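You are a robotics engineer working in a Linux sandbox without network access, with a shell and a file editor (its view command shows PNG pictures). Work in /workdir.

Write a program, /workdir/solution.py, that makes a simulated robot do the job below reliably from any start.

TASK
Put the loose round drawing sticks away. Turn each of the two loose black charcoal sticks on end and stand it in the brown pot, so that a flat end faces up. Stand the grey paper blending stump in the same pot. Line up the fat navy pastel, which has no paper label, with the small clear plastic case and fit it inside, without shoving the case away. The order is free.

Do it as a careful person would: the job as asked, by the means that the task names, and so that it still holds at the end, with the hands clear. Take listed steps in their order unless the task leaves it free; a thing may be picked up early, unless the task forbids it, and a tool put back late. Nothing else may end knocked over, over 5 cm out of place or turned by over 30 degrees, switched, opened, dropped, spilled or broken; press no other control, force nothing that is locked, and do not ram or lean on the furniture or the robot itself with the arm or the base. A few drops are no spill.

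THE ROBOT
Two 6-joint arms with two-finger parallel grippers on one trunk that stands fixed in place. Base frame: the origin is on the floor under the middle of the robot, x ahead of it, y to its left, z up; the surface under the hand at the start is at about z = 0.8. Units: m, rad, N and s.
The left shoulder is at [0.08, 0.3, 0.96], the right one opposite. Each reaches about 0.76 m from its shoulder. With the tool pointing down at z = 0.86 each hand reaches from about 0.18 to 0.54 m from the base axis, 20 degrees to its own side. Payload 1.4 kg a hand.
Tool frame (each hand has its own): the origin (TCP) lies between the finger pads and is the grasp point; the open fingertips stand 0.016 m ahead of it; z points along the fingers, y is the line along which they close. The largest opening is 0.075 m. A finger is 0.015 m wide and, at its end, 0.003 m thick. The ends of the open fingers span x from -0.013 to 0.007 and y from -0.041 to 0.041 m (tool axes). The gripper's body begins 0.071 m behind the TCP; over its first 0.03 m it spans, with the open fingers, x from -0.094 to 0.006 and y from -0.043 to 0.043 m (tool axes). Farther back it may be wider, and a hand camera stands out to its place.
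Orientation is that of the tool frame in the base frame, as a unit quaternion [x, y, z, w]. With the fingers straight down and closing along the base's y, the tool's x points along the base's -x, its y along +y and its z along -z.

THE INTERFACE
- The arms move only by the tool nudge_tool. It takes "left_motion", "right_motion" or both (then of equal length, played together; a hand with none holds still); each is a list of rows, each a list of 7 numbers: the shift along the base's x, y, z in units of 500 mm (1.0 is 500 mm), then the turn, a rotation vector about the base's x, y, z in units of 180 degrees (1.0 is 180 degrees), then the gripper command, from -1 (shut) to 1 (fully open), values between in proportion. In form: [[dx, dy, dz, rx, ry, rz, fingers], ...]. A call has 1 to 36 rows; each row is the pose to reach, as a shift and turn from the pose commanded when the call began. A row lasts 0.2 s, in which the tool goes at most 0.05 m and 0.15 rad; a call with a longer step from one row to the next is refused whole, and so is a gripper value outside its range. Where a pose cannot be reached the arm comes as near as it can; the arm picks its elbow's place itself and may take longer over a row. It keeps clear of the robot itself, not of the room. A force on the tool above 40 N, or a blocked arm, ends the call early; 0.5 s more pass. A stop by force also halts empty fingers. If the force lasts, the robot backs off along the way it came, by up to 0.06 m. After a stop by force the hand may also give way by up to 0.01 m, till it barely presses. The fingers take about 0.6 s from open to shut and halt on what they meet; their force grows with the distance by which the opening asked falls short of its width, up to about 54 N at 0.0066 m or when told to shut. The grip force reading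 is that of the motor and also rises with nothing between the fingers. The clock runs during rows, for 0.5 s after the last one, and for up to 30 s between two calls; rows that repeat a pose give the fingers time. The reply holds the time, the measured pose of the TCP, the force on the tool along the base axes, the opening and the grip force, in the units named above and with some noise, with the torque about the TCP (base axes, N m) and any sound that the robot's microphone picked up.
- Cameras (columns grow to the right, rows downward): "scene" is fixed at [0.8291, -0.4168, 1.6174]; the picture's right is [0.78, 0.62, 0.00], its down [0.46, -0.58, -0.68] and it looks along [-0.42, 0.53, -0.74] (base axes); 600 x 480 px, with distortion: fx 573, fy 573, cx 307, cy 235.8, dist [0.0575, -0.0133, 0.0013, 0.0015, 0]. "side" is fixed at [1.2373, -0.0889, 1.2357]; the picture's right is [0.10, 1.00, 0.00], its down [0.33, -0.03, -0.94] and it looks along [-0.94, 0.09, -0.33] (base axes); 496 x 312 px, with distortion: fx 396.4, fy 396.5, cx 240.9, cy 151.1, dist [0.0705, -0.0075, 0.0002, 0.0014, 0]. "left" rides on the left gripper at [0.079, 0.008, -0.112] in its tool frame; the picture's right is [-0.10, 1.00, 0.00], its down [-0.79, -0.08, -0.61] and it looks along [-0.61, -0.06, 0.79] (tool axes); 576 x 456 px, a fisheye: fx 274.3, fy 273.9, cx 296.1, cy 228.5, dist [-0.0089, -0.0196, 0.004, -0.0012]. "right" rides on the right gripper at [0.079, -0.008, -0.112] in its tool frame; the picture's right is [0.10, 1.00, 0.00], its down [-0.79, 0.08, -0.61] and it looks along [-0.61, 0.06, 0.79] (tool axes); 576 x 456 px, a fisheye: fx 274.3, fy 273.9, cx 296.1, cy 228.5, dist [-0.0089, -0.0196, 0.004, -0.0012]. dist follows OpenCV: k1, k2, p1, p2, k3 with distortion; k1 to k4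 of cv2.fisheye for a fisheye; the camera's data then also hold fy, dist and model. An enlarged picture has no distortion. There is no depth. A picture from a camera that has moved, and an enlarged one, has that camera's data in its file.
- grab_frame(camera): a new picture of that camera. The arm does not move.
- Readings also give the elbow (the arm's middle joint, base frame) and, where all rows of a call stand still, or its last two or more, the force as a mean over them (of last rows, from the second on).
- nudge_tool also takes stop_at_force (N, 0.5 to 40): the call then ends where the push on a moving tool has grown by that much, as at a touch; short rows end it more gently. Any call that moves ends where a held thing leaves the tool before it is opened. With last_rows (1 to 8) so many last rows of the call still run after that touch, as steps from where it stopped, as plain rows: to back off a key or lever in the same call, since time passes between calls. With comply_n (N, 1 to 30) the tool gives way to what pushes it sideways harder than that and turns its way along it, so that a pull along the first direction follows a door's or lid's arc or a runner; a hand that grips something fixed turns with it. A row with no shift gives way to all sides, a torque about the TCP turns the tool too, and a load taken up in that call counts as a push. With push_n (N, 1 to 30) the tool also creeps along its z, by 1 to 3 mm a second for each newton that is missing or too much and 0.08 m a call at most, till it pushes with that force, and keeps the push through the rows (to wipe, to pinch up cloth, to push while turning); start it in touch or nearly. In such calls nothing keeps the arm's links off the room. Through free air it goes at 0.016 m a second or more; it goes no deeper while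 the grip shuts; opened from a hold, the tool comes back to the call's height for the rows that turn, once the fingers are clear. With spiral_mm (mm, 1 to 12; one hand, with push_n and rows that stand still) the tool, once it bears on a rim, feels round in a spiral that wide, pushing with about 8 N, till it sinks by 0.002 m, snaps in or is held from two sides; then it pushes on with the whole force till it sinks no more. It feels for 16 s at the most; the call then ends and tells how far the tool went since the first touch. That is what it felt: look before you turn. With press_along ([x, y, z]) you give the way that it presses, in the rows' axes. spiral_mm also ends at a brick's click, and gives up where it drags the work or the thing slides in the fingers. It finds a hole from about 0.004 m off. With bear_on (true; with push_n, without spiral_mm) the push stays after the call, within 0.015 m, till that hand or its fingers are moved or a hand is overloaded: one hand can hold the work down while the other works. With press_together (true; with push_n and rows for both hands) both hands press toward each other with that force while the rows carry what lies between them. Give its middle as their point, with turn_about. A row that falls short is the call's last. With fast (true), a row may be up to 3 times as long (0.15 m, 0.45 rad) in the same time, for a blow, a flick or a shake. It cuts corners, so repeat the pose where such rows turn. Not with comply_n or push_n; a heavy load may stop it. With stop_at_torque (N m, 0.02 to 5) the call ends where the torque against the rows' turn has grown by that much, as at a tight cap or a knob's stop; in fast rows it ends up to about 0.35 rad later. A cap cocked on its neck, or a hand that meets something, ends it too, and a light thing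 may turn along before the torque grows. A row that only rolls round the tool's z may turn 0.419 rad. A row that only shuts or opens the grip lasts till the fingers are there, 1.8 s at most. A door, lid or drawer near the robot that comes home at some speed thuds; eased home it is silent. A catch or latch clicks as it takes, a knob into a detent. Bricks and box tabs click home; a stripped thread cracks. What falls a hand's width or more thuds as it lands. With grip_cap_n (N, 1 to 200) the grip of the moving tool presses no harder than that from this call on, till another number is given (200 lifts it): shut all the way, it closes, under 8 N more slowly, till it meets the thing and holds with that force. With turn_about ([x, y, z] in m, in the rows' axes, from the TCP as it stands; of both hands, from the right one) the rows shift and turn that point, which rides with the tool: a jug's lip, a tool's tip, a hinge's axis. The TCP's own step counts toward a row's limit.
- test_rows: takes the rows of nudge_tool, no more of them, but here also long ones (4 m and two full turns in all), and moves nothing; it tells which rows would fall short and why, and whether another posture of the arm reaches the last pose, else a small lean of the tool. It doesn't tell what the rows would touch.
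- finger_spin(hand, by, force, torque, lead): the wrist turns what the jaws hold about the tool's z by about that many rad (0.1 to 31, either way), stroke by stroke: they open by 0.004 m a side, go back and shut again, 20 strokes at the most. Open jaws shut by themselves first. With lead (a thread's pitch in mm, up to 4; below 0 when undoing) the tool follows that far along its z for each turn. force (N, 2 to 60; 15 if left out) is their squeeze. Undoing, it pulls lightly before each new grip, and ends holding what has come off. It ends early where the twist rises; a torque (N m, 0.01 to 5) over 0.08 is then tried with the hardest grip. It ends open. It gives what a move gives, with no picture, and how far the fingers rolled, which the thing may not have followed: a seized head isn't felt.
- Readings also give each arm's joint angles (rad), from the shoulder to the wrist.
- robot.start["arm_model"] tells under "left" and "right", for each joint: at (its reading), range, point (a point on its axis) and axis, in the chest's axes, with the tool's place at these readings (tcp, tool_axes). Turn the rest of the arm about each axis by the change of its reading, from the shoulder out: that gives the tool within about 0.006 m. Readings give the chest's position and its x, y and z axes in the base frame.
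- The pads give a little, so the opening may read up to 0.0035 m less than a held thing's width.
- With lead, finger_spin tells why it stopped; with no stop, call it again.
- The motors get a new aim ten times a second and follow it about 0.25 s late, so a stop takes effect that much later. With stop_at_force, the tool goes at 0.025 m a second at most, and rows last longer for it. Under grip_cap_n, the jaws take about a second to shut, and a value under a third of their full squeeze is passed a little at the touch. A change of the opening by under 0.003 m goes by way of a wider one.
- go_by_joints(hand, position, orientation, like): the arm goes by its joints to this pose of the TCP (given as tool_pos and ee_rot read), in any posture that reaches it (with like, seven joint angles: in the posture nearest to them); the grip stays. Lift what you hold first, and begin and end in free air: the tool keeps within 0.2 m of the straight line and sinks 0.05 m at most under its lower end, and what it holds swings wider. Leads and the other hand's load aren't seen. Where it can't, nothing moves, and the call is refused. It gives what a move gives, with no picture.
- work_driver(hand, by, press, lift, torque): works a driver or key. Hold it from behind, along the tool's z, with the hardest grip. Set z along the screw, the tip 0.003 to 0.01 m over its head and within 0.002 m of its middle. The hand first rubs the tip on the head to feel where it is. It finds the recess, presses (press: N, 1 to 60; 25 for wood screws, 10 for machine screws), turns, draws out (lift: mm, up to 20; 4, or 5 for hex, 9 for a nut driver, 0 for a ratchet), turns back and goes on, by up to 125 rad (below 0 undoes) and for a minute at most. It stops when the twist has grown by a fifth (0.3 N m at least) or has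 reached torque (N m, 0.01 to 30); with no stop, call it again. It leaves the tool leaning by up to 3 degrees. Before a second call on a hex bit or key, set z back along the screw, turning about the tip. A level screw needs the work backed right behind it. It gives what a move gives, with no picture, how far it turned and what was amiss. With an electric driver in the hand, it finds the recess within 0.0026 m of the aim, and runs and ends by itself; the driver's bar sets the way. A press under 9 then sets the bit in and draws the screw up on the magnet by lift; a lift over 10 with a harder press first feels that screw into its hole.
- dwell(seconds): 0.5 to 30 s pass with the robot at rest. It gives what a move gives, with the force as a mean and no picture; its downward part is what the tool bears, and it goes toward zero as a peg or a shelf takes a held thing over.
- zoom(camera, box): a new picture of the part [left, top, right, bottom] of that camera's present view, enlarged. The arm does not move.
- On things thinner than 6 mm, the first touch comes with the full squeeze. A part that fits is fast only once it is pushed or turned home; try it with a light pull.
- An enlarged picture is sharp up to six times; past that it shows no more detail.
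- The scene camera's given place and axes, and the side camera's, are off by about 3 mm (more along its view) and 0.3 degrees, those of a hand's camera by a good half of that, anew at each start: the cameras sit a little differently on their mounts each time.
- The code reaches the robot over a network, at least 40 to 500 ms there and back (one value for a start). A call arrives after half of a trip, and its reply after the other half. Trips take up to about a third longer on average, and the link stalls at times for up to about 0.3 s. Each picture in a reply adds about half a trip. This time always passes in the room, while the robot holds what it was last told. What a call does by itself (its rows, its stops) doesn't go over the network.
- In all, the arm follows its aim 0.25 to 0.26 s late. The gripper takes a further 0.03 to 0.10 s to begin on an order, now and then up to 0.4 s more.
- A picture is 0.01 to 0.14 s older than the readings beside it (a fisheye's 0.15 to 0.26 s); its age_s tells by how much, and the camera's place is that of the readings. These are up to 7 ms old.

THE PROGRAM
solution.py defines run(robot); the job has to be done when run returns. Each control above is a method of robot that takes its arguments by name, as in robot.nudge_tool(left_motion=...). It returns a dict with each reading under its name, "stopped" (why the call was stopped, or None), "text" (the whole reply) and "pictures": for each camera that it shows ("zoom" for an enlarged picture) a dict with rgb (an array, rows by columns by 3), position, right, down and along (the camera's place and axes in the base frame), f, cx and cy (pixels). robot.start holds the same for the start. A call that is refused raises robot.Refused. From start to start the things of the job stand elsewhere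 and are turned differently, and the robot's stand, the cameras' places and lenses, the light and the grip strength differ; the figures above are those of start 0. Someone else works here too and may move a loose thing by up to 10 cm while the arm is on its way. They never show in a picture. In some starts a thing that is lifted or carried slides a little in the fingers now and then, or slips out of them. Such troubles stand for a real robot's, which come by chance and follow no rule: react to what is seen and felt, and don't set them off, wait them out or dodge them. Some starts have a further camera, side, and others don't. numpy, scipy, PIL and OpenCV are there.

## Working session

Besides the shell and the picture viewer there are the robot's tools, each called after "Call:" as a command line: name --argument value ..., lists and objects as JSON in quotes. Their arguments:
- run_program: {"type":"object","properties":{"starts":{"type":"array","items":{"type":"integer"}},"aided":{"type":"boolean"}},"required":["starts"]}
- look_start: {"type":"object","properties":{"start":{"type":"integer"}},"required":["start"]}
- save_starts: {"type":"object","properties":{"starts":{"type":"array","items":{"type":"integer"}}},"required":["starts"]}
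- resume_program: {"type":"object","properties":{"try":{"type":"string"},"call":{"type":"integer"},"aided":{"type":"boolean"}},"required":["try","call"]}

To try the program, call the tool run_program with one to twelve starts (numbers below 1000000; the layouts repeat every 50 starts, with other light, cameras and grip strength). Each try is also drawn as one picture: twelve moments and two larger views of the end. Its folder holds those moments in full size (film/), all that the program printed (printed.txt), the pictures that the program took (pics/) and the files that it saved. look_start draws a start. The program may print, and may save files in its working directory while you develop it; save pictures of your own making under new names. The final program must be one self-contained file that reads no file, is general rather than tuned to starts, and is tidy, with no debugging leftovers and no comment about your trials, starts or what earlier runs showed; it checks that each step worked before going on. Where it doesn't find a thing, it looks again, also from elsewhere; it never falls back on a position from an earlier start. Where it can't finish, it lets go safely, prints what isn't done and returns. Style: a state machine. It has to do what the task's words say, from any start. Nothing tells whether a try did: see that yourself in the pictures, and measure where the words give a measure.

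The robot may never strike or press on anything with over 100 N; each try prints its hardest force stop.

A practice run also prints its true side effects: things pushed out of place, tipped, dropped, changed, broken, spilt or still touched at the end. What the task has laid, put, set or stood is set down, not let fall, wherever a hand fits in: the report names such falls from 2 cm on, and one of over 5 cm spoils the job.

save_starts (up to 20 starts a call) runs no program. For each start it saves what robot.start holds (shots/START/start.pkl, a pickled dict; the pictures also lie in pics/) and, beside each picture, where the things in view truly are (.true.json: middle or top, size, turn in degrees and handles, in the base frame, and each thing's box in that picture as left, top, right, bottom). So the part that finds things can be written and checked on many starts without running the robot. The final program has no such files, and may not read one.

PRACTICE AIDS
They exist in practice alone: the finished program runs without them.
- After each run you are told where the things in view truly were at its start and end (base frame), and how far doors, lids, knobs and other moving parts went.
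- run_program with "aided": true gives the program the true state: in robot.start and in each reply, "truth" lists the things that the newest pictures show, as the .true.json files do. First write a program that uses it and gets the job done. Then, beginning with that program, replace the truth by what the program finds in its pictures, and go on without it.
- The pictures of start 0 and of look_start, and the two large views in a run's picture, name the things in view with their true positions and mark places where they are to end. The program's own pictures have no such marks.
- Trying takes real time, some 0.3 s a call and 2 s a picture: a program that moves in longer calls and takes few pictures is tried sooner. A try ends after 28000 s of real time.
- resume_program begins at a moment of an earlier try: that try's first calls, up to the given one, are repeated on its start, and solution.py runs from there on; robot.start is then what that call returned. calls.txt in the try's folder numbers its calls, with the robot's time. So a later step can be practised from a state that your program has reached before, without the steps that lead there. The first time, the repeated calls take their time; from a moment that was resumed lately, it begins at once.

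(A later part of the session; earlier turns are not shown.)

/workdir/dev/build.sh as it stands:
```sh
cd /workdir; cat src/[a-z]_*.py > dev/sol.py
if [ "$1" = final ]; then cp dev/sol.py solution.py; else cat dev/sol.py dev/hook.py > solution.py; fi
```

```bash
cd /workdir; cat src/c_arm.py src/d_plan.py
```

```text
# -------------------------------------------------------------------- the arms

SHOULDERS = {"left": np.array([0.06, 0.3, 0.96]), "right": np.array([0.06, -0.3, 0.96])}
SHOULDER_LINK, UPPER_ARM, FOREARM, WRIST_LINK = 0.02, 0.264, 0.2522, 0.074
ELBOW_BEND = 0.2404  # the elbow's reading when the arm is straight
WRIST_TO_TOOL = np.array([0.044, 0.0, 0.1663])
LONGEST_SPAN = UPPER_ARM + FOREARM - 0.002  # any straighter, the elbow may snap through
JOINT_LOW = np.array([-2.5, -1.536, 0.36, -1.536, -1.536, -2.059])
JOINT_HIGH = np.array([2.5, 2.059, 3.054, 1.536, 1.536, 2.059])
FULL_GAP = 0.075
GRIP_FORCE = 20
FINGER_OUTLINE = [(0.006, 0.016), (-0.0055, 0.016), (-0.018, 0.0), (-0.028, -0.01),
                  (-0.037, -0.02), (-0.052, -0.03), (-0.066, -0.04), (-0.092, -0.052),
                  (0.006, -0.052), (0.006, -0.02), (0.006, 0.0)]
GRIPPER_BODY = list(product((-0.094, -0.044, 0.006), (-0.043, 0.043), (-0.071, -0.1)))
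CAMERA_BODY = list(product((0.062, 0.096), (-0.025, 0.025), (-0.129, -0.095)))
HAND_BODY = np.array(GRIPPER_BODY + CAMERA_BODY)


def finger_points(gap):
    """Corner points of the two fingers in the tool frame, those of the tip first."""
    return np.array([[[x, side * (gap / 2 + thickness), z] for x, z in FINGER_OUTLINE
                      for thickness in (0, 0.003 + 0.06 * (0.016 - z))] for side in (-1, 1)])


def hand_points(gap):
    return np.concatenate([*finger_points(gap), HAND_BODY])


def tip_height(pose, gap):
    """How far the lowest corner of the fingertips is above the table."""
    return carry(pose, finger_points(gap)[:, :4].reshape(-1, 3))[..., 2].min(-1) - TABLE


def tool_pose(side, joints):
    """The tool's pose for six joint angles."""
    out = heading(joints[0])

    def along(angle):
        return np.sin(angle) * out + np.cos(angle) * UP

    pitch = joints[1:4].sum()
    wrist = (SHOULDERS[side] + SHOULDER_LINK * out + UPPER_ARM * along(joints[1])
             + FOREARM * along(joints[1] + joints[2] - ELBOW_BEND) + WRIST_LINK * along(pitch))
    z = np.cos(joints[4]) * along(pitch) + np.sin(joints[4]) * np.cross(UP, out)
    unrolled = along(pitch + np.pi / 2)
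    x = np.cos(joints[5]) * unrolled + np.sin(joints[5]) * np.cross(z, unrolled)
    pose = shift(wrist)
    pose[:3, :3] = np.column_stack([x, np.cross(z, x), z])
    return pose @ shift(WRIST_TO_TOOL)


def solve_joints(side, pose):
    """Joint angles for tool poses or as near as can be, and how much reach is left there."""
    x, z = pose[..., :3, 0], pose[..., :3, 2]
    wrist = origin(pose @ shift(-WRIST_TO_TOOL)) - SHOULDERS[side]
    azimuth = np.arctan2(wrist[..., 1], wrist[..., 0])
    out = heading(azimuth)
    pitch = np.arctan2((z * out).sum(-1), z[..., 2]) % (2 * np.pi)
    ahead = (wrist * out).sum(-1) - SHOULDER_LINK - WRIST_LINK * np.sin(pitch)
    above = wrist[..., 2] - WRIST_LINK * np.cos(pitch)
    span = np.hypot(ahead, above)
    elbow = np.arccos((np.clip(span, 0.05, LONGEST_SPAN)**2 - UPPER_ARM**2 - FOREARM**2)
                      / (2 * UPPER_ARM * FOREARM))
    shoulder = (np.arctan2(ahead, above)
                - np.arctan2(FOREARM * np.sin(elbow), UPPER_ARM + FOREARM * np.cos(elbow)))
    unrolled = np.cos(pitch)[..., None] * out - np.sin(pitch)[..., None] * UP
    joints = np.stack([
        azimuth, shoulder, elbow + ELBOW_BEND, pitch - shoulder - elbow - ELBOW_BEND,
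        np.arcsin(np.clip((z * np.cross(UP, out)).sum(-1), -1, 1)),
        np.arctan2((x * np.cross(z, unrolled)).sum(-1), (x * unrolled).sum(-1))], -1)
    slack = np.minimum(joints - JOINT_LOW, JOINT_HIGH - joints).min(-1)
    return joints, np.minimum(UPPER_ARM + FOREARM - span, 0.12 * slack)


def spare_reach(side, *poses):
    return np.min([solve_joints(side, pose)[1] for pose in poses], 0)


def trunk_room(pose):
    """How much nearer to the trunk the robot would let the hand come."""
    return np.minimum(carry(pose, GRIPPER_BODY)[..., 0].min(-1) - 0.178,
                      carry(pose, CAMERA_BODY)[..., 0].min(-1) - 0.125)


def raised(pose, height):
    return shift(np.multiply.outer(height, UP)) @ pose


def between(start, end, part):
    return (shift((origin(end) - origin(start)) * part)
            @ turn(turn_between(start, end) * part, origin(start)) @ start)


def straight(start, end, pace=0.02):
    """Rows from one pose to another along a line, at most pace apart."""
    way, spin = origin(end) - origin(start), turn_between(start, end)
    count = int(max(np.linalg.norm(way) / pace, np.linalg.norm(spin) / min(0.12, 6 * pace))) + 1
    return [between(start, end, (row + 1) / count) for row in range(count)]


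def eased(joints):
    """Rows along a path of joint angles, slower at its ends and where the arm is stretched."""
    steps = np.abs(np.diff(joints[:, :3], axis=0)).max(1)
    done, elbow = np.cumsum(steps) - steps / 2, joints[1:, 2]
    paces = np.minimum(np.sqrt(0.025 * elbow * np.minimum(done, steps.sum() - done) + 1e-9),
                       0.01 + 0.1 * elbow)
    return np.concatenate([np.linspace(start, end, int(count) + 2)[1:]
                           for start, end, count in zip(joints, joints[1:], steps / paces)])


def camera_pose(picture):
    pose = shift(picture["position"])
    pose[:3, :3] = Rotation.from_matrix(
        np.column_stack([picture["right"], picture["down"], picture["along"]])).as_matrix()
    return pose


class Arm:
    """One arm. Its joints are soft and sticky, so every move is measured from where the
    tool has really got to, and exact poses are always approached from above."""

    def __init__(self, robot, side):
        self.robot, self.side = robot, side
        self.opening = FULL_GAP
        self.misread = 0.0  # how much too high the readings are, as last felt on the table
        self.parked = False
        self.read(robot.start)
        self.aim = self.joints  # what the motors are told, which the soft joints trail
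        self.mount = np.linalg.inv(camera_pose(robot.start["pictures"][side])) @ self.reading

    def read(self, reply):
        self.reading = shift(reply[f"{self.side}_tool_pos"]) @ turn(
            Rotation.from_quat(reply[f"{self.side}_ee_rot"]).as_rotvec())
        self.gap = reply[f"{self.side}_finger_gap"]
        self.posture = reply[f"{self.side}_joint angles"]

    @property
    def joints(self):
        return solve_joints(self.side, self.reading)[0]

    @property
    def pose(self):
        return raised(self.reading, -self.misread)

    @property
    def laden(self):
        return self.opening == 0 and self.gap > 0.004

    def holds(self, kind):
        width = kind.length if kind is PASTEL else kind.width
        return self.laden and -0.0045 < self.gap - width < 0.004

    def play(self, path, rest=1):
        """Go through these poses; False if the move was cut short."""
        self.parked = False
        aims = solve_joints(self.side, raised(path, self.misread))[0] + self.aim - self.joints
        aims = eased(np.vstack([self.aim, np.clip(aims, JOINT_LOW, JOINT_HIGH)]))
        for part in np.split(np.vstack([aims] + [aims[-1]] * rest), range(36, len(aims) + rest, 36)):
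            start, *poses = (tool_pose(self.side, joints) for joints in (self.aim, *part))
            rows = [np.round([*(origin(pose) - origin(start)) / 0.5,
                              *turn_between(start, pose) / np.pi,
                              2 * self.opening / FULL_GAP - 1], 6).tolist() for pose in poses]
            try:
                reply = self.robot.nudge_tool(**{f"{self.side}_motion": rows},
                                              grip_cap_n=GRIP_FORCE)
            except self.robot.Refused:
                return False
            self.read(reply)
            self.aim = self.joints if reply["stopped"] else part[-1]
            if reply["stopped"]:
                return False
        return True

    def anchor(self, pose):
        """Go to a pose as such, not by a shift, so that the motors' aim is known exactly."""
        try:
            reply = self.robot.go_by_joints(
                hand=self.side, position=origin(pose).tolist(), like=list(self.posture),
                orientation=Rotation.from_matrix(pose[:3, :3]).as_quat().tolist())
        except self.robot.Refused:
            return False
        self.read(reply)
        self.aim = self.joints if reply["stopped"] else solve_joints(self.side, pose)[0]
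        return not reply["stopped"]

    def go(self, *poses, pace=0.02):
        stops = [self.pose, *poses]
        return self.play([row for start, end in zip(stops, poses)
                          for row in straight(start, end, pace)])

    def rise(self, height, pace=0.015):
        return self.go(raised(self.pose, height), pace=pace)

    def set_fingers(self, opening):
        self.opening = min(opening, FULL_GAP)
        self.play([self.pose], rest=0)

    def miss(self, pose, point=(0, 0, 0)):
        """From where a point of the tool frame is to where it would be at that pose."""
        return carry(pose, [point])[0] - carry(self.pose, [point])[0]

    def settle(self, pose, tolerance, point=(0, 0, 0)):
        """Come down onto a pose, and do so again while a point of the tool frame misses it."""
        for _ in range(3):
            if not self.go(raised(pose, 0.016), pose, pace=0.008):
                return False
            if np.linalg.norm(self.miss(pose, point) * [1, 1, 0.6]) < tolerance:
                break
        return True

    def lower(self, pose, point):
        """Ease a point of the tool frame down to a pose, till it is there or rests on something,
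        and take the pressure off again. Returns how far short it has stayed."""
        left, strain = -self.miss(pose, point)[2], 0.0
        for _ in range(16):
            if left < 0.002 or strain > (0.007 if left < 0.008 else 0.032):
                break
            step = np.clip(left / 2, 0.006, 0.025 if strain < 0.008 else 0.008)
            goal = between(self.pose, pose, min(step / left, 1))
            moved = self.go(raised(goal, min(left - step, 0)), pace=0.008)
            progress = left + self.miss(pose, point)[2]
            left -= progress
            strain = np.clip(step - progress, 0, step) + (strain if progress < 0.003 else 0)
            if not moved:
                return left
        self.rise(strain)
        return left

    def wiggle(self, stroke, sink):
        """Go to and fro, and less far sideways, while sinking: what sticks then comes free."""
        parts = np.linspace(0, 1, 25)[1:, None]
        self.play(shift(np.sin(6 * np.pi * parts) * stroke
                        + np.sin(4 * np.pi * parts) * np.cross(UP, stroke) * 0.45
                        - parts * sink * UP) @ self.pose)

    def swing(self, pose, world=None, load=None):
        """Go far by turning the joints evenly, arching over what is in the way."""
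        start = solve_joints(self.side, self.pose)[0]
        end = solve_joints(self.side, raised(pose, 0.016))[0]
        points = hand_points(max(self.gap, self.opening))
        if load is not None:
            points = np.concatenate([points, load.surface[::6]])
        parts = np.linspace(0, 1, int(np.abs(end - start).max() / 0.09) + 8)
        for arch in np.arange(0, 0.4, 0.04):
            path = np.array([tool_pose(self.side, start + (end - start) * part
                                       - np.eye(6)[1] * arch * np.sin(np.pi * part))
                             for part in parts])
            if world is None or world.lets_pass(carry(path, points)):
                break
        stops = [self.pose, *path[1:]]
        rows = [row for a, b in zip(stops, stops[1:]) for row in straight(a, b, 0.04)]
        return self.play(rows + straight(path[-1], pose, 0.008))

    def park(self, world):
        """Go beside the table's work area, out of the scene camera's way."""
        if self.parked:
            return
        sign = np.sign(SHOULDERS[self.side][1])
        if tip_height(self.pose, self.gap) < 0.04:
            self.rise(0.06)
        self.misread, self.opening = 0.0, FULL_GAP / 2
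        pose = shift([0.22, sign * 0.47, 0.95]) @ tool_axes(np.pi + sign * 0.8)
        self.parked = self.swing(pose, world) and self.anchor(pose)

    def touch_table(self, pose):
        """Lower the fingertips onto the table at that pose, and so learn where the table is."""
        pose = raised(pose, -tip_height(pose, self.gap))
        aim = raised(pose, -0.004)
        self.go(raised(pose, 0.032), aim, pace=0.008)
        pressed = origin(self.pose)[2] - origin(aim)[2]
        for _ in range(5):
            before = origin(self.pose)[2]
            self.rise(-0.006)
            pressed += 0.006 - (before - origin(self.pose)[2])
            if pressed > 0.007 and before - origin(self.pose)[2] < 0.0025:
                break
        else:
            return False
        height = tip_height(self.pose, self.gap)
        if pressed > 0.012:
            self.rise(pressed - 0.009)
        self.misread += height
        return abs(self.misread) < 0.022

    def look(self):
        """A picture of the hand's camera once it is at rest, with the fingers blanked out."""
        for _ in range(5):
            picture = self.robot.grab_frame(camera=self.side)["pictures"][self.side]
            before, self.reading = self.reading, camera_pose(picture) @ self.mount
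            if np.linalg.norm(origin(self.reading) - origin(before)) < 0.0012:
                break
        view = View(picture, picture["position"] - UP * self.misread)
        for finger in finger_points(self.gap):
            view.hide(carry(self.pose, finger))
        return view


# -------------------------------------------------------------------- planning

HOVER = 0.045
CASE_DEPTH = CASE.height - FLOOR
GRIP_OFFSET = {CHARCOAL: 0.047, STUMP: 0.042, PASTEL: 0.0}  # from the middle, away from the foot
STICK_PINCH = (0.0, 0.0, 0.011)
PASTEL_PINCH = (-0.003, 0.0, 0.014)  # shallow, so that the fingertips fit into the case too
ROLLS = np.arange(-18, 19, 3) * DEGREE


class World:
    """What stands on the table: the known things, the tall dark lid, and other clutter."""
    CELL = 0.004
    LID_TOP, CLUTTER_TOP = TABLE + 0.05, TABLE + 0.025

    def __init__(self, view, edge, things, setbacks):
        self.edge, self.things = edge, things
        self.setbacks = setbacks  # (side, pose) of grasps that came to nothing
        grid = level_grid((0.5, 0), (0.45, 0.6), self.CELL, TABLE + 0.005)
        self.corner = grid[0, 0, :2]
        on_table = grid[..., 0] > edge + 0.02
        dark = np.all([view.sample(grid + UP * z)[..., 0] < view.dim for z in (0, 0.04)], 0)
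        dark = cv2.morphologyEx(np.uint8(dark & on_table), cv2.MORPH_CLOSE, np.ones((3, 3)))
        self.to_lid = self.distances(cv2.morphologyEx(dark, cv2.MORPH_OPEN, np.ones((9, 9))))
        view = View(view.picture)
        for thing in things:
            view.hide(thing.surface, margin=7)
        marks = (np.abs(contrast_map(view.sample(grid + UP * 0.008), 20)) > (0.35, 0.16)).any(-1)
        self.to_clutter = self.distances(marks & on_table)

    def distances(self, mask):
        return cv2.distanceTransform(np.uint8(mask == 0), cv2.DIST_L2, 5) * self.CELL

    def room_over(self, distances, top, points):
        cells = np.clip(np.round((points[..., :2] - self.corner) / self.CELL).astype(int),
                        0, np.subtract(distances.shape, 1))
        return np.maximum(distances[cells[..., 0], cells[..., 1]], points[..., 2] - top)

    def room(self, points, without=None):
        """How far sets of points keep from the lid and from the known things."""
        rooms = [np.maximum(thing.distance_to(points), points[..., 2] - TABLE - thing.kind.height)
                 for thing in self.things if thing is not without]
        return np.min([self.room_over(self.to_lid, self.LID_TOP, points), *rooms], (0, -1))

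    def elbow_room(self, points):
        return self.room_over(self.to_clutter, self.CLUTTER_TOP, points).min(-1)

    def lets_pass(self, points):
        """Does a path keep as clear of everything as its ends allow?"""
        room = np.minimum(self.room(points), points[..., 2].min(-1) - self.CLUTTER_TOP)
        steps = np.arange(len(room))
        wanted = np.minimum(room[0] + 0.004 * steps, room[-1] + 0.004 * steps[::-1])
        return (room >= np.minimum(wanted, 0.035) - 0.005).all()

    def one(self, kind):
        return next((thing for thing in self.things if thing.kind is kind), None)

    def swap(self, old, new=None):
        self.things = [thing for thing in self.things if thing is not old] + [new] * bool(new)


@dataclass
class Grasp:
    """A way to hold a thing: which of its ends is the foot, and how the tool leans."""
    side: str
    flip: float
    lean: float
    roll: float
    offset: float
    cost: float

    def pose(self, thing):
        return grasp_pose(thing.kind, thing.middle, thing.yaw + self.flip, self.lean, self.roll,
                          self.offset)

    def reachable_pose(self, thing):
        """The planned pose, leaned a little if the thing lies farther off than was thought."""
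        less, aside = np.meshgrid(np.arange(0, 13, 1.5), np.arange(-9, 10, 1.5))
        poses = grasp_pose(thing.kind, thing.middle, np.full_like(less, thing.yaw + self.flip),
                           self.lean - less * DEGREE, self.roll + aside * DEGREE, self.offset)
        lack = np.maximum(0, 0.004 - spare_reach(self.side, poses, raised(poses, 0.03)))
        return poses.reshape(-1, 4, 4)[np.argmin(np.hypot(less, 1.5 * aside) + 3000 * lack)]


@dataclass
class Plan:
    """A thing to fetch. With a stopover, it is first laid down where it can be gripped better."""
    thing: Thing
    grasp: Grasp
    cost: float
    stopover: Thing = None


def approach_gap(kind):
    return {PASTEL: FULL_GAP, CASE: PASTEL.length + 0.012}.get(kind, kind.width + 0.024)


def grasp_pose(kind, middle, yaw, lean, roll, offset):
    """The pastel is held by its ends, on the table as in the case. A stick is held from both
    sides, with the fingertips on the table and its foot toward the tool's x."""
    if kind not in STICKS:
        return pinned(tool_axes(yaw + np.pi / 2, lean, roll), PASTEL_PINCH, middle)
    pose = pinned(tool_axes(yaw, lean, roll), STICK_PINCH, middle - offset * heading(yaw))
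    return raised(pose, -tip_height(pose, kind.width))


def shortfall(value, enough):
    return np.maximum(0, 1 - value / enough)**2


def awkwardness(world, side, poses, gap, without):
    """The cost of coming down to these poses: by reach, by neighbours, by the table's edge,
    and by how like they are to grasps that have failed."""
    spare = np.minimum(spare_reach(side, poses, raised(poses, HOVER + 0.01)), trunk_room(poses))
    points = carry(poses, hand_points(gap))
    room = world.room(points, without)
    inward = carry(poses, finger_points(gap)[:, 1])[..., 0].min(-1) - world.edge
    cost = (4 * shortfall(spare, 0.02) + 10 * shortfall(room, 0.014)
            + 3 * shortfall(world.elbow_room(points), 0.01)
            + np.minimum(3 * shortfall(inward, 0.012), 9))
    for failed in (pose for hand, pose in world.setbacks if hand == side):
        unlikeness = (np.linalg.norm(origin(poses) - origin(failed), axis=-1) / 0.06
                      + np.linalg.norm(poses[..., :3, :3] - failed[:3, :3], axis=(-2, -1)))
        cost = cost + 4 * np.maximum(0, 1 - unlikeness)
    return np.where((spare > 0.003) & (room > -0.003), cost, np.inf)


def grasps(world, side, thing, leans, best_lean, offset=0.0):
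    """The best grasp of a thing for each of its ends and each lean, the cheapest first."""
    flip, lean, roll = np.meshgrid((0, np.pi), np.multiply(leans, DEGREE), ROLLS, indexing="ij")
    poses = grasp_pose(thing.kind, thing.middle, thing.yaw + flip, lean, roll, offset)
    cost = (awkwardness(world, side, poses, approach_gap(thing.kind), thing)
            + (roll / DEGREE / (10 if thing.kind in STICKS else 5))**2
            + ((lean / DEGREE - best_lean) / (20 if thing.kind is PASTEL else 10))**2)
    best = [(*index, np.argmin(cost[index])) for index in np.ndindex(cost.shape[:2])]
    return sorted((Grasp(side, flip[i], lean[i], roll[i], offset, cost[i])
                   for i in best if np.isfinite(cost[i])), key=lambda grasp: grasp.cost)


def case_grasp(world, side):
    """How a hand would hold the pastel once it lies in the case; None if out of reach."""
    return next(iter(grasps(world, side, world.one(CASE), range(-36, 1, 4), -12)), None)


def foot_of(held):
    return carry(held.pose, [[held.kind.length / 2, 0, 0]])[0]


def pot_poses(world, side, held, pot, slot, margin=0.005):
    """Tool poses from which to see the pot, to enter it and to stand a held stick in it.

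    The first two sticks get to lean to either side, out of the way of the fingers. The tool
    points nearly level, and the less it is pitched down, the farther it reaches."""
    way = pot.middle - SHOULDERS[side]
    azimuth = np.arctan2(way[1], way[0])
    out, aside = heading(azimuth), heading(azimuth + np.pi / 2) * {0: 1, 1: -1}.get(slot, 0)
    upright = np.arctan2(held.pose[2, 0], held.pose[0, 0])
    rim, bottom = pot.middle + UP * POT.height / 2, pot.middle + UP * (FLOOR - POT.height / 2)

    def first_within_reach(options, margin=margin):
        pitch, place = map(np.array, zip(*options))
        poses = pinned(turn(np.cross(UP, aside) * 7 * DEGREE)
                       @ tool_axes(np.full_like(pitch, azimuth + np.pi), pitch - np.pi / 2),
                       foot_of(held), place)
        points = carry(poses, HAND_BODY)
        fine = ((spare_reach(side, poses) > margin) & (world.room(points) > 0.012)
                & (points[..., 2].min(-1) > world.CLUTTER_TOP))
        return (poses[np.argmax(fine)], np.argmax(fine)) if fine.any() else (None, None)

    tilts = np.arange(-3, 13, 1.5) * DEGREE
    pitches = [(max(upright - tilt, 8 * DEGREE), ahead)
               for tilt, ahead in [*zip(tilts, -0.03 * tilts), (tilts[-1], -0.012)]]
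    seated, strain = first_within_reach([(pitch, bottom - 0.010 * aside + ahead * out)
                                         for pitch, ahead in pitches])
    if seated is None:
        return None
    pitch, ahead = pitches[strain]
    entry, _ = first_within_reach([
        (max(pitch - less, 0), rim + 0.018 * UP - 0.005 * aside + (ahead - 0.02 * less) * out)
        for less in np.arange(0, 22, 3) * DEGREE])
    lookout, _ = first_within_reach([
        (pitch, rim + 0.022 * UP - back * out + beside * np.cross(UP, out))
        for pitch, back in product(np.arange(38, 10, -3) * DEGREE, (0.13, 0.15))
        for beside in np.multiply((-0.07, 0.07), 1 if slot == 0 else -1)], max(margin, 0.012))
    if entry is None or lookout is None:
        return None
    return lookout, entry, seated, 0.3 * strain + 0.6 * max(strain - 5, 0)**2


def as_gripped(pose, thing, grasp):
    """A thing in the tool frame, with its x toward its foot, once the fingers have centred it."""
    local = np.linalg.inv(pose) @ thing.pose @ turn(grasp.flip * UP)
    if thing.kind is PASTEL:
        return Thing(PASTEL, shift(origin(local) * [1, 0, 1]) @ turn(np.pi / 2 * UP))
    pitch = np.arctan2(local[2, 0], local[0, 0])
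    return Thing(thing.kind, shift(origin(local) * [1, 0, 1]) @ turn([0, -pitch, 0]))


def direct_plans(world, thing, slot):
    """Ways to take a thing straight to where it belongs."""
    for side in SHOULDERS:
        if thing.kind is PASTEL:
            seat = case_grasp(world, side)
            for grasp in grasps(world, side, thing, range(-30, 16, 5), 0)[:1] if seat else ():
                yield Plan(thing, grasp, grasp.cost + seat.cost)
            continue
        for grasp in grasps(world, side, thing, (14, 18, 22), 22, GRIP_OFFSET[thing.kind])[:3]:
            held = as_gripped(grasp.pose(thing), thing, grasp)
            poses = pot_poses(world, side, held, world.one(POT), slot)
            if poses:
                yield Plan(thing, grasp, grasp.cost + poses[-1])


def stopovers(world, thing):
    """Free places for a thing, from which one hand or the other can grip it well."""
    kind = thing.kind
    x, y, yaw = np.meshgrid(np.arange(world.edge + 0.04, 0.56, 0.025), np.arange(-0.3, 0.4, 0.03),
                            np.arange(0, 2 * np.pi, 15 * DEGREE))
    middle = np.stack([x, y, np.full_like(x, TABLE + kind.height / 2)], -1).reshape(-1, 3)
    yaw = yaw.reshape(-1)
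    body = middle[:, None] + heading(yaw)[:, None] * np.linspace(-0.5, 0.5, 9)[:, None] * kind.length
    cost = (10 * shortfall(world.room(body, thing), 0.045)
            + 6 * shortfall(world.elbow_room(body), 0.03)
            + 10 * shortfall(body[..., 0].min(-1) - world.edge, 0.06)
            + 6 * np.linalg.norm(middle - thing.middle, axis=1))
    poses = grasp_pose(kind, middle, yaw, np.full_like(yaw, 0 if kind is PASTEL else 22 * DEGREE),
                       np.zeros_like(yaw), GRIP_OFFSET[kind])
    for side in SHOULDERS:
        total = cost + awkwardness(world, side, poses, approach_gap(kind), thing) + 2 * shortfall(
            spare_reach(side, poses), 0.05)
        for i in np.argsort(total)[:60:6]:
            if np.isfinite(total[i]):
                yield total[i], Thing.on_table(kind, middle[i], yaw[i])


def stopover_plans(world, thing, slot):
    """Ways to lay a thing down elsewhere first, for a better grip or for the other hand."""
    leans = range(-30, 21, 5)
    picks = {side: grasps(world, side, thing, leans, 10) for side in SHOULDERS}
    for cost, stopover in sorted(stopovers(world, thing), key=lambda option: option[0]):
        world.swap(thing, stopover)
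        onward = min((plan.cost for plan in direct_plans(world, stopover, slot)), default=np.inf)
        lays = {side: grasps(world, side, stopover, leans, 10) for side in SHOULDERS}
        world.swap(stopover, thing)
        for side in SHOULDERS:
            for pick, lay in product(picks[side], lays[side]):
                if pick.lean == lay.lean and np.isfinite(onward):
                    place = Thing.on_table(thing.kind, stopover.middle, stopover.yaw + lay.flip)
                    yield Plan(thing, pick, 4 + cost + onward + (pick.cost + lay.cost) / 2, place)


def best_plan(world, thing, slot):
    plans = list(direct_plans(world, thing, slot))
    if not any(plan.cost < 9 for plan in plans):
        plans += stopover_plans(world, thing, slot)
    return min(plans, key=lambda plan: plan.cost, default=None)
```

```bash
cd /workdir; cat src/e_job.py; cat dev/s1.py
```

```text
# ------------------------------------------------------------------ measuring

def search_window(kind, edge):
    """Centre and reach of the part of the table where such a thing can be."""
    if kind is POT:
        return np.array([0.68, 0.03]), (0.24, 0.32)
    return np.array([(edge + 0.74) / 2, 0.02]), ((0.74 - edge) / 2, 0.385)


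def near(view, expected, reach):
    """The thing that best matches an expected one, with its ends in the same order."""
    def unlikeness(thing):
        return (np.linalg.norm((thing.middle - expected.middle)[:2]) / 0.1
                + abs(line_angle(thing.yaw - expected.yaw)) - 2 * thing.score)

    found = find(view, expected.kind, expected.middle, (reach, reach), 5, ranged=True)
    seen = min((thing for thing in found
                if abs(thing.middle[2] - expected.middle[2]) < 0.035 and lies_free(view, thing)),
               key=unlikeness, default=None)
    if seen and np.cos(seen.yaw - expected.yaw) < 0:
        seen.pose = seen.pose @ turn(np.pi * UP)
    return seen


def refit_stick(view, pose, guess):
    """Fit a held stick, whose weight may have swung it about the fingertips or drawn it out."""
    kind, axis, y = guess.kind, guess.pose[:3, 0], pose[:3, 1]
    pinch = carry(pose, [STICK_PINCH])[0]
    slides = ([turn(-y * swing * DEGREE, pinch) for swing in range(4, 42, 2)]
              + [shift(axis * way) for way in np.arange(0.006, 0.02, 0.002)])
    skews = [shift(y * aside) @ turn(pose[:3, 2] * skew * DEGREE, pinch)
             for aside, skew in product((-0.0015, 0, 0.0015), (-1.5, 0, 1.5))]
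    start = max((skew @ slide @ guess.pose for slide, skew in product(slides, skews)),
                key=lambda moved: agreement(view, kind, moved, 0.0012))
    still = fit(view, guess, [axis, y], [y, np.cross(axis, y)], origin(pose))
    slid = fit(view, Thing(kind, start), [y], [np.cross(start[:3, 0], y)], pinch)
    for stick in (still, slid):
        stick.score = agreement(view, kind, stick.pose, 0.001)
    return slid if slid.score > max(still.score + 0.06, 0.55) else still


def follow_held(view, pose, held):
    """A held thing's pose in the tool frame, after whatever it has slid."""
    guess = Thing(held.kind, pose @ held.pose)
    if held.kind is PASTEL:
        across, down, ray = view.sight_axes(guess.middle)
        seen = fit(View(view.picture, view.eye), guess, [across, down, 2 * ray], [pose[:3, 2]])
    else:
        seen = refit_stick(view, pose, guess)
    if seen.score < held.kind.least_score - 0.05:
        seen = guess
    view.hide(seen.surface, margin=3)
    return Thing(held.kind, np.linalg.inv(pose) @ seen.pose, seen.score)


def sight_pot(view, expected):
    """The pot from close by: where it is, and how it seems to lean; None if it isn't there."""
    def brown_share(pose):
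        inside = view.sample(interior(POT, *outlines(view, POT, pose)[0][1:]))
        return np.mean(~(inside[..., 1] > usual - 0.2))

    usual = np.nanmedian(view.colours[..., 1])
    across, down, ray = view.sight_axes(expected.middle)
    steps = np.arange(-0.048, 0.049, 0.006)
    guesses = [shift(a * across + b * down + c * ray) @ expected.pose
               for a, b, c in product(steps, steps, (-0.015, 0.015))]
    guesses.sort(key=lambda pose: -agreement(view, POT, pose, 0.003))
    guesses = [pose for pose in guesses[:40] if brown_share(pose) > 0.62]
    fits = [fit(view, Thing(POT, pose), [across, down, 2 * ray], 0.7 * np.eye(3)[:2],
                origin(pose) + UP * POT.height / 2) for pose in guesses[:4]]
    return next(iter(surest(fits, POT.least_score)), None)


def sight_case(view, expected):
    """The case from close by, with the tilt that it seems to have; None if it isn't there."""
    def refit(case):
        along, across = case.pose[:3, :2].T
        ray = view.sight_axes(case.middle)[2]
        fits = [fit(view, Thing(CASE, shift(depth * ray + way * along) @ case.pose),
                    [along, across, 2 * ray], [UP, across])
                for depth, way in ((0, 0), (-0.01, -0.004), (-0.01, 0.004))]
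        return max(fits, key=lambda seen: seen.score)

    tracked = refit(expected)
    found = near(view, expected, 0.035)
    found = found and refit(found)
    if found and found.score > tracked.score + 0.04:
        return found
    return tracked if tracked.score >= CASE.least_score else None


def pot_mouth(view, pot):
    """Colours on a patch that covers the pot's mouth and what stands out of it."""
    return view.sample(level_grid(pot.middle[:2], (0.06, 0.06), 0.001, TABLE + POT.height + 0.01))


def has_gained(before, after):
    """Does one patch show something as wide as a stick that the other lacks?"""
    change = np.nan_to_num(after - before)
    changed = (np.abs(change - np.median(change, (0, 1))) > (0.3, 0.2)).any(-1)
    return cv2.morphologyEx(np.uint8(changed), cv2.MORPH_OPEN, np.ones((4, 4))).sum() > 60


def lies_in(pastel, case):
    along, across, _ = (pastel.middle - case.middle) @ case.pose[:3, :3]
    return (abs(along) < 0.036 and abs(across) < 0.008
            and abs(line_angle(pastel.yaw - case.yaw)) < 12 * DEGREE)


# ----------------------------------------------------------- the state machine

class State(Enum):
    SURVEY = auto()
    CHOOSE = auto()
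    APPROACH = auto()
    GRIP = auto()
    STAND = auto()
    ALIGN = auto()
    INSERT = auto()
    RELOCATE = auto()
    LAY = auto()
    FINISH = auto()
    END = auto()


class Job:
    """Each state is a method that does one step, checks it and returns the next state."""
    MOST_FETCHES = 20
    ORDER = {CHARCOAL: 0, STUMP: 4, PASTEL: 6}

    def __init__(self, robot):
        self.robot = robot
        self.arms = {side: Arm(robot, side) for side in SHOULDERS}
        self.world = self.plan = self.held = None
        self.seen = None  # what the hand is making for, as its camera last showed it
        self.stowing = None  # how the hand holds the pastel once that lies in the case
        self.stood = []  # kinds of the sticks seen to stand in the pot
        self.released = None  # kind of a stick let go in the pot and not yet seen there
        self.mouth = None  # the pot's mouth at the last survey
        self.boxed = False
        self.mirages = []  # things that the hand's camera did not bear out
        self.setbacks = []
        self.fetches = self.retries = 0

    @property
    def arm(self):
        return self.arms[self.plan.grasp.side]

    def wanted(self):
        """How many things of each kind should be in sight on the table."""
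        return {POT: 1, PASTEL: int(not self.boxed), CASE: int(not self.boxed),
                CHARCOAL: 2 - self.stood.count(CHARCOAL), STUMP: 1 - self.stood.count(STUMP)}

    def grab(self, camera):
        return View(self.robot.grab_frame(camera=camera)["pictures"][camera])

    def enlarge(self, scene, points):
        """An enlarged scene picture round some points."""
        pixels = scene.pixels(points)
        size = np.array(scene.colours.shape[1::-1])
        half = size / 2 * np.clip(1.3 * (np.ptp(pixels, axis=0) / size).max(), 0.25, 1)
        centre = np.clip((pixels.min(0) + pixels.max(0)) / 2, half, size - half)
        frame = [int(edge) for edge in (*(centre - half), *(centre + half))]
        return View(self.robot.zoom(camera="scene", box=frame)["pictures"]["zoom"])

    def spot(self, scene, kind, edge, count, hidden=()):
        """Things of one kind in the scene picture; doubtful ones are checked in an enlargement.
        More than the count are only believed if they are plain to see."""
        things, plain = [], kind.least_score + 0.2
        for guess in find(scene, kind, *search_window(kind, edge), leniency=0.15)[:count + 3]:
            surplus = sum(thing.score > plain for thing in things) >= count
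            if surplus and guess.score < plain:
                break
            if guess.score < 0.8 or surplus:
                close = self.enlarge(scene, guess.surface)
                for thing in hidden:
                    close.hide(thing.surface)
                guess = max(find(close, kind, guess.middle, (0.012, 0.012), 2, leniency=1),
                            key=lambda thing: thing.score)
            if self.is_credible(scene, guess, things):
                things.append(guess)
        things.sort(key=lambda thing: 0.2 * self.doubts(thing) - thing.score)
        return things[:count] + [thing for thing in things[count:]
                                 if thing.score > plain and not self.doubts(thing)]

    def doubts(self, thing):
        """How often the hand's camera has looked for this thing in vain."""
        return sum(other.kind is thing.kind and other.coincides(thing) for other in self.mirages)

    def is_credible(self, view, thing, known, margin=0.0):
        return (thing.score >= thing.kind.least_score + margin + 0.08 * self.doubts(thing)
                and lies_free(view, thing)
                and not any(other.kind is thing.kind and other.distance_to(thing.middle) < 0.003
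                            for other in known))

    def other_views(self, scene):
        """Further pictures of the table, from ever farther afield."""
        for x, y in product((0.38, 0.62), (-0.25, 0.0, 0.25)):
            yield self.enlarge(scene, level_grid((x, y), (0.14, 0.14), 0.0699, TABLE).reshape(-1, 3))
        if "side" in self.robot.start["pictures"]:
            yield self.grab("side")
        for arm in self.arms.values():
            sign = np.sign(SHOULDERS[arm.side][1])
            for x, y in ((0.33, 0.25), (0.33, 0.08), (0.46, 0.12)):
                arm.swing(shift([x, sign * y, 0.97]) @ tool_axes(np.pi - sign * 0.5, -0.35),
                          self.world)
                yield arm.look()
            arm.park(self.world)

    def survey(self):
        """Clear the view, see what the last step did, and find what is left."""
        for arm in self.arms.values():
            arm.park(self.world)
        scene = self.grab("scene")
        edge = table_edge(scene)
        things = self.spot(scene, POT, edge, 1)[:1]
        if things:
            mouth = pot_mouth(self.enlarge(scene, things[0].surface), things[0])
            if self.released and (self.mouth is None or has_gained(self.mouth, mouth)):
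                self.stood.append(self.released)
            self.mouth = mouth
        elif self.released:
            self.stood.append(self.released)
        self.released = None
        for kind in STICKS:
            things += self.spot(scene, kind, edge, self.wanted()[kind])
        pastels = self.spot(scene, PASTEL, edge, 1)[:1]
        for pastel in pastels:
            scene.hide(pastel.surface, margin=1)
        things += pastels + self.spot(scene, CASE, edge, 1, pastels)[:1]
        self.world = World(scene, edge, things, self.setbacks)
        self.search(scene)
        pastel, case = self.world.one(PASTEL), self.world.one(CASE)
        if pastel and case:
            self.boxed = lies_in(pastel, case)
        return State.CHOOSE

    def search(self, scene):
        """Look again, also from elsewhere, for things that the scene picture didn't show."""
        def missing():
            return [kind for kind, count in self.wanted().items()
                    if sum(thing.kind is kind for thing in self.world.things) < count]

        for view in self.other_views(scene) if missing() else ():
            for kind in missing():
                for thing in find(view, kind, *search_window(kind, self.world.edge)):
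                    if kind in missing() and self.is_credible(view, thing, self.world.things, 0.12):
                        self.world.swap(None, thing)
            if not missing():
                break

    def loose(self):
        return [thing for thing in self.world.things
                if thing.kind in STICKS or thing.kind is PASTEL and not self.boxed]

    def choose(self):
        """Take up the thing that is easiest to stow next."""
        world = self.world
        plans = [best_plan(world, thing, len(self.stood)) for thing in self.loose()
                 if world.one(POT if thing.kind in STICKS else CASE)]
        plans = [plan for plan in plans if plan]
        if not plans or self.fetches >= self.MOST_FETCHES:
            return State.FINISH
        self.plan = min(plans, key=lambda plan: plan.cost + self.ORDER[plan.thing.kind]
                        + 20 * (self.wanted()[plan.thing.kind] < 1))
        self.fetches += 1
        self.retries = 0
        return State.APPROACH

    def note_setback(self):
        self.setbacks.append((self.plan.grasp.side, self.plan.grasp.pose(self.plan.thing)))

    def give_up_grasp(self):
        self.note_setback()
        return State.SURVEY

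    def approach(self):
        """Bring the open hand over the thing, and see whether it lies as planned."""
        arm, world, thing = self.arm, self.world, self.plan.thing
        for other in self.arms.values():
            if other is not arm:
                other.park(world)
        arm.opening = approach_gap(thing.kind)
        if not arm.swing(raised(self.plan.grasp.pose(thing), HOVER), world):
            return self.give_up_grasp()
        self.seen = seen = near(arm.look(), thing, 0.06)
        if seen is None:
            self.mirages.append(thing)
            return self.give_up_grasp()
        if (np.linalg.norm((seen.middle - thing.middle)[:2]) > 0.035
                or abs(line_angle(seen.yaw - thing.yaw)) > 15 * DEGREE):
            world.swap(thing, seen.laid_flat())
            return State.CHOOSE
        return State.GRIP

    def straddle_stick(self, seen):
        """Set the fingertips on the table on both sides of a stick; returns it as seen then."""
        arm, grasp = self.arm, self.plan.grasp
        for _ in range(3):
            if not arm.touch_table(grasp.reachable_pose(seen.laid_flat())):
                return None
            seen = near(arm.look(), seen.laid_flat(), 0.025)
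            if seen is None:
                return None
            pose = grasp.reachable_pose(seen.laid_flat())
            if (np.linalg.norm(arm.miss(pose, STICK_PINCH)[:2]) < 0.005
                    and abs(turn_between(arm.pose, pose)[2]) < 6 * DEGREE):
                break
        return seen.laid_flat()

    def straddle_pastel(self, seen):
        """Steer the fingertips to the pastel's ends by eye; returns it as seen then."""
        arm, grasp = self.arm, self.plan.grasp
        for _ in range(4):
            if not arm.settle(grasp.reachable_pose(seen), 0.0012, PASTEL_PINCH):
                return None
            view = arm.look()
            tracked = fit_lying(view, seen, ranged=True)  # quick, as the arm sags while it waits
            seen = tracked if tracked.score > 0.75 else near(view, seen, 0.025)
            if seen is None:
                return None
            miss = arm.miss(grasp.reachable_pose(seen), PASTEL_PINCH) @ arm.pose[:3, :3]
            if (np.abs(miss) < (0.002, 0.004, 0.002)).all():
                break
        return seen

    def grip(self):
        """Get the fingers round the thing, shut them and lift it."""
        arm, thing = self.arm, self.plan.thing
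        seen = (self.straddle_stick if thing.kind in STICKS else self.straddle_pastel)(self.seen)
        if seen is None:
            return self.give_up_grasp()
        arm.set_fingers(0)
        self.held = as_gripped(arm.pose, seen, self.plan.grasp)
        if not arm.holds(thing.kind):
            arm.set_fingers(approach_gap(thing.kind))
            return self.give_up_grasp()
        self.world.swap(thing)
        arm.rise(HOVER + 0.02)
        if self.plan.stopover or not arm.holds(thing.kind):
            return State.LAY
        return State.STAND if thing.kind in STICKS else State.ALIGN

    def stand(self):
        """Turn the held stick on end, lower it into the pot and let go of it there."""
        arm, world, kind, slot = self.arm, self.world, self.held.kind, len(self.stood)
        self.held = follow_held(arm.look(), arm.pose, self.held)
        poses = pot_poses(world, arm.side, self.held, world.one(POT), slot, margin=0.0)
        if poses is None:
            self.note_setback()
            return State.LAY
        arm.misread = 0.0
        if not arm.swing(poses[0], world, self.held):
            return State.LAY
        arm.play([arm.pose], rest=5)  # a long arm sways for a while
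        if not arm.holds(kind):
            return State.LAY
        view = arm.look()
        self.held = follow_held(view, arm.pose, self.held)
        pot = sight_pot(view, world.one(POT))
        if pot is None:
            return State.RELOCATE
        levelling = turn(np.cross(pot.pose[:3, 2], UP), origin(arm.pose))
        askew = np.linalg.inv(arm.pose) @ levelling @ arm.pose
        pot = Thing(POT, levelling @ pot.pose)
        stick = Thing(kind, askew @ self.held.pose)
        poses = (pot_poses(world, arm.side, stick, pot, slot, margin=0.003)
                 or pot_poses(world, arm.side, stick, pot, slot, margin=-0.003))
        if poses is None:
            self.note_setback()
            return State.LAY
        lookout, entry, seated, _ = poses
        if not (arm.go(raised(entry, 0.035), pace=0.015) and arm.go(entry, pace=0.008)):
            return State.LAY
        left = arm.lower(seated, foot_of(stick))
        if 0.012 < left < POT.height - 0.02 and arm.holds(kind):
            arm.wiggle(0.008 * arm.pose[:3, 1], 0.004)
            left = arm.lower(seated, foot_of(stick))
        if left > 0.025 and arm.holds(kind):
            arm.go(raised(entry, 0.045), raised(lookout, 0.04))
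            return State.RELOCATE
        arm.set_fingers(approach_gap(kind))
        self.released = kind
        arm.go(raised(entry, 0.01), raised(lookout, 0.03), pace=0.015)
        return State.SURVEY

    def seat(self):
        """The tool's pose at which the held pastel would lie in the case as last seen."""
        case = self.seen
        rest = case.middle + UP * (FLOOR + (PASTEL.height - CASE.height) / 2)
        pose = self.stowing.reachable_pose(case)
        skew = line_angle(case.yaw - Thing(PASTEL, pose @ self.held.pose).yaw)
        return pinned(turn(skew * UP) @ pose, self.held.middle, rest)

    def gauge(self):
        """Look at the held pastel and the case. Returns how far the pastel is from its seat:
        along the case, across it and above it; None if one of the two is gone."""
        arm = self.arm
        if not arm.holds(PASTEL):
            return None
        view = arm.look()
        self.held = follow_held(view, arm.pose, self.held)
        case = sight_case(view, self.seen)
        if case is None:
            return None
        self.seen = case
        return -arm.miss(self.seat(), self.held.middle) @ case.pose[:3, :3]

    def align(self):
        """Carry the pastel over the case and line the two up by eye."""
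        arm, world = self.arm, self.world
        self.seen, self.stowing = world.one(CASE), case_grasp(world, arm.side)
        if self.stowing is None:
            return State.LAY
        arm.swing(raised(self.seat(), CASE_DEPTH + 0.025), world, self.held)
        for _ in range(6):
            offset = self.gauge()
            if offset is None:
                return State.RELOCATE
            if ((np.abs(offset) < (0.008, 0.0012, CASE_DEPTH + 0.004)).all()
                    and abs(turn_between(arm.pose, self.seat())[2]) < 1.5 * DEGREE):
                break
            height = CASE_DEPTH + (0.006 if offset[2] > CASE_DEPTH + 0.015 else 0.0)
            arm.settle(raised(self.seat(), height), 0.001, self.held.middle)
        return State.INSERT if abs(offset[1]) < 0.003 else State.RELOCATE

    def insert(self):
        """Ease the pastel down till its lower half is in the case, and let go of it there.
        Any deeper, the tapering fingers would wedge in the case."""
        arm = self.arm
        aim = raised(self.seat(), 0.0125)
        arm.go(aim, pace=0.004)
        short = -arm.miss(aim, self.held.middle)
        if not arm.holds(PASTEL):
            return State.LAY
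        if (short[2] > 0.007 or abs(short @ self.seen.pose[:3, 1]) > 0.004) and self.retries < 2:
            self.retries += 1
            arm.rise(0.025, pace=0.008)
            return State.ALIGN
        if short[2] > 0.002:
            arm.rise(short[2])
        # Fingers that open while they leave the case cannot lift it with them.
        for opening, height in ((approach_gap(CASE), 0.018), (FULL_GAP, 0.045)):
            arm.set_fingers(opening)
            arm.rise(height, pace=0.008)
        view, case = arm.look(), self.seen
        pastel = near(view, Thing(PASTEL, case.pose), 0.03)
        if pastel:
            view.hide(pastel.surface, margin=3)
            self.boxed = lies_in(pastel, near(view, case, 0.02) or case)
        return State.SURVEY

    def relocate(self):
        """The pot or the case wasn't where it should be: find it anew, with the thing in hand."""
        arm, world = self.arm, self.world
        target, state = (POT, State.STAND) if self.held.kind in STICKS else (CASE, State.ALIGN)
        self.retries += 1
        if self.retries > 2 or not arm.holds(self.held.kind):
            return State.LAY
        arm.swing(raised(self.plan.grasp.pose(self.plan.thing), HOVER + 0.01), world, self.held)
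        found = self.spot(self.grab("scene"), target, world.edge, 1)
        if not found or not arm.holds(self.held.kind):
            return State.LAY
        world.swap(world.one(target), found[0])
        return state

    def lay(self):
        """Set down what is still in the hand: at its stopover, or else where it came from."""
        arm, world, grasp = self.arm, self.world, self.plan.grasp
        kind, pose = self.held.kind, grasp.pose(self.plan.thing)
        if self.plan.stopover:
            options = grasps(world, arm.side, self.plan.stopover, [grasp.lean / DEGREE], 0)
            pose = next(option for option in options if not option.flip).pose(self.plan.stopover)
        if arm.laden:
            arm.swing(raised(pose, HOVER), world, self.held)
        if arm.laden:
            arm.touch_table(pose)
            arm.set_fingers(max(approach_gap(kind), arm.gap + 0.02))
            arm.rise(HOVER + 0.02, pace=0.01)
        return State.SURVEY

    def finish(self):
        for arm in self.arms.values():
            arm.park(self.world)
        undone = [f"a {kind.name} is not seen to stand in the pot" for kind in STICKS
                  for _ in range(max(self.wanted()[kind],
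                                     sum(thing.kind is kind for thing in self.loose())))]
        undone += ["the navy pastel is not seen to lie in its case"] * (not self.boxed)
        print("Not done: " + "; ".join(undone) if undone else "Everything is put away.")
        return State.END


def run(robot):
    job, state = Job(robot), State.SURVEY
    while state is not State.END:
        state = getattr(job, state.name.lower())()
import sys,re,glob
for a in sys.argv[1:]:
  for run in sorted(glob.glob('/workdir/runs/%s*'%a),key=lambda r:(r.split('_')[0],int(r.split('start')[1]))):
    L=open(run+'/log.txt').read().split('\n'); o=run.split('/')[-1]+': '; st=''
    for i,l in enumerate(L):
        if re.match('[A-Z]+ #',l): st=l.split()[0]
        if st=='STAND' and l.startswith('  pot'): o+='p'+(re.findall(r' s(0\.\d+)',l) or ['None'])[0][1:]+' '
        if st=='STAND' and 'lower' in l: o+='L%s/f%s '%(l.split()[3],(re.findall(r' f(\d+)',l) or ['?'])[0])
        if st=='INSERT' and 'GAUGE' in l: o+='G%s(%s) '%(','.join('%.0f'%float(x) for x in l.split()[1].split(',')[1:]),','.join(l.split()[3].split(',')[1:]) if 'true' in l else '')
        if st=='INSERT' and 'fingers' in l and ' 63 ' in l: o+='rel%s '%(re.findall(r'T\[na \S+,(\d+)',l) or ['?'])[0]
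        if 'STOPPED' in l: o+='STOP@%s '%st
        if 'near' in l and 'None' in l: o+='None@%s '%st
        if 'touch' in l and 'False' in l: o+='touchFalse '
        if 'gained False' in l: o+='NOGAIN '
        if 'Traceback' in l: o+='CRASH '
    print(o)
```

```bash
cd /workdir; sh dev/build.sh; python3 -c "import solution" ; rm -f moves.txt log.txt; echo ok
```

```text
ok
```

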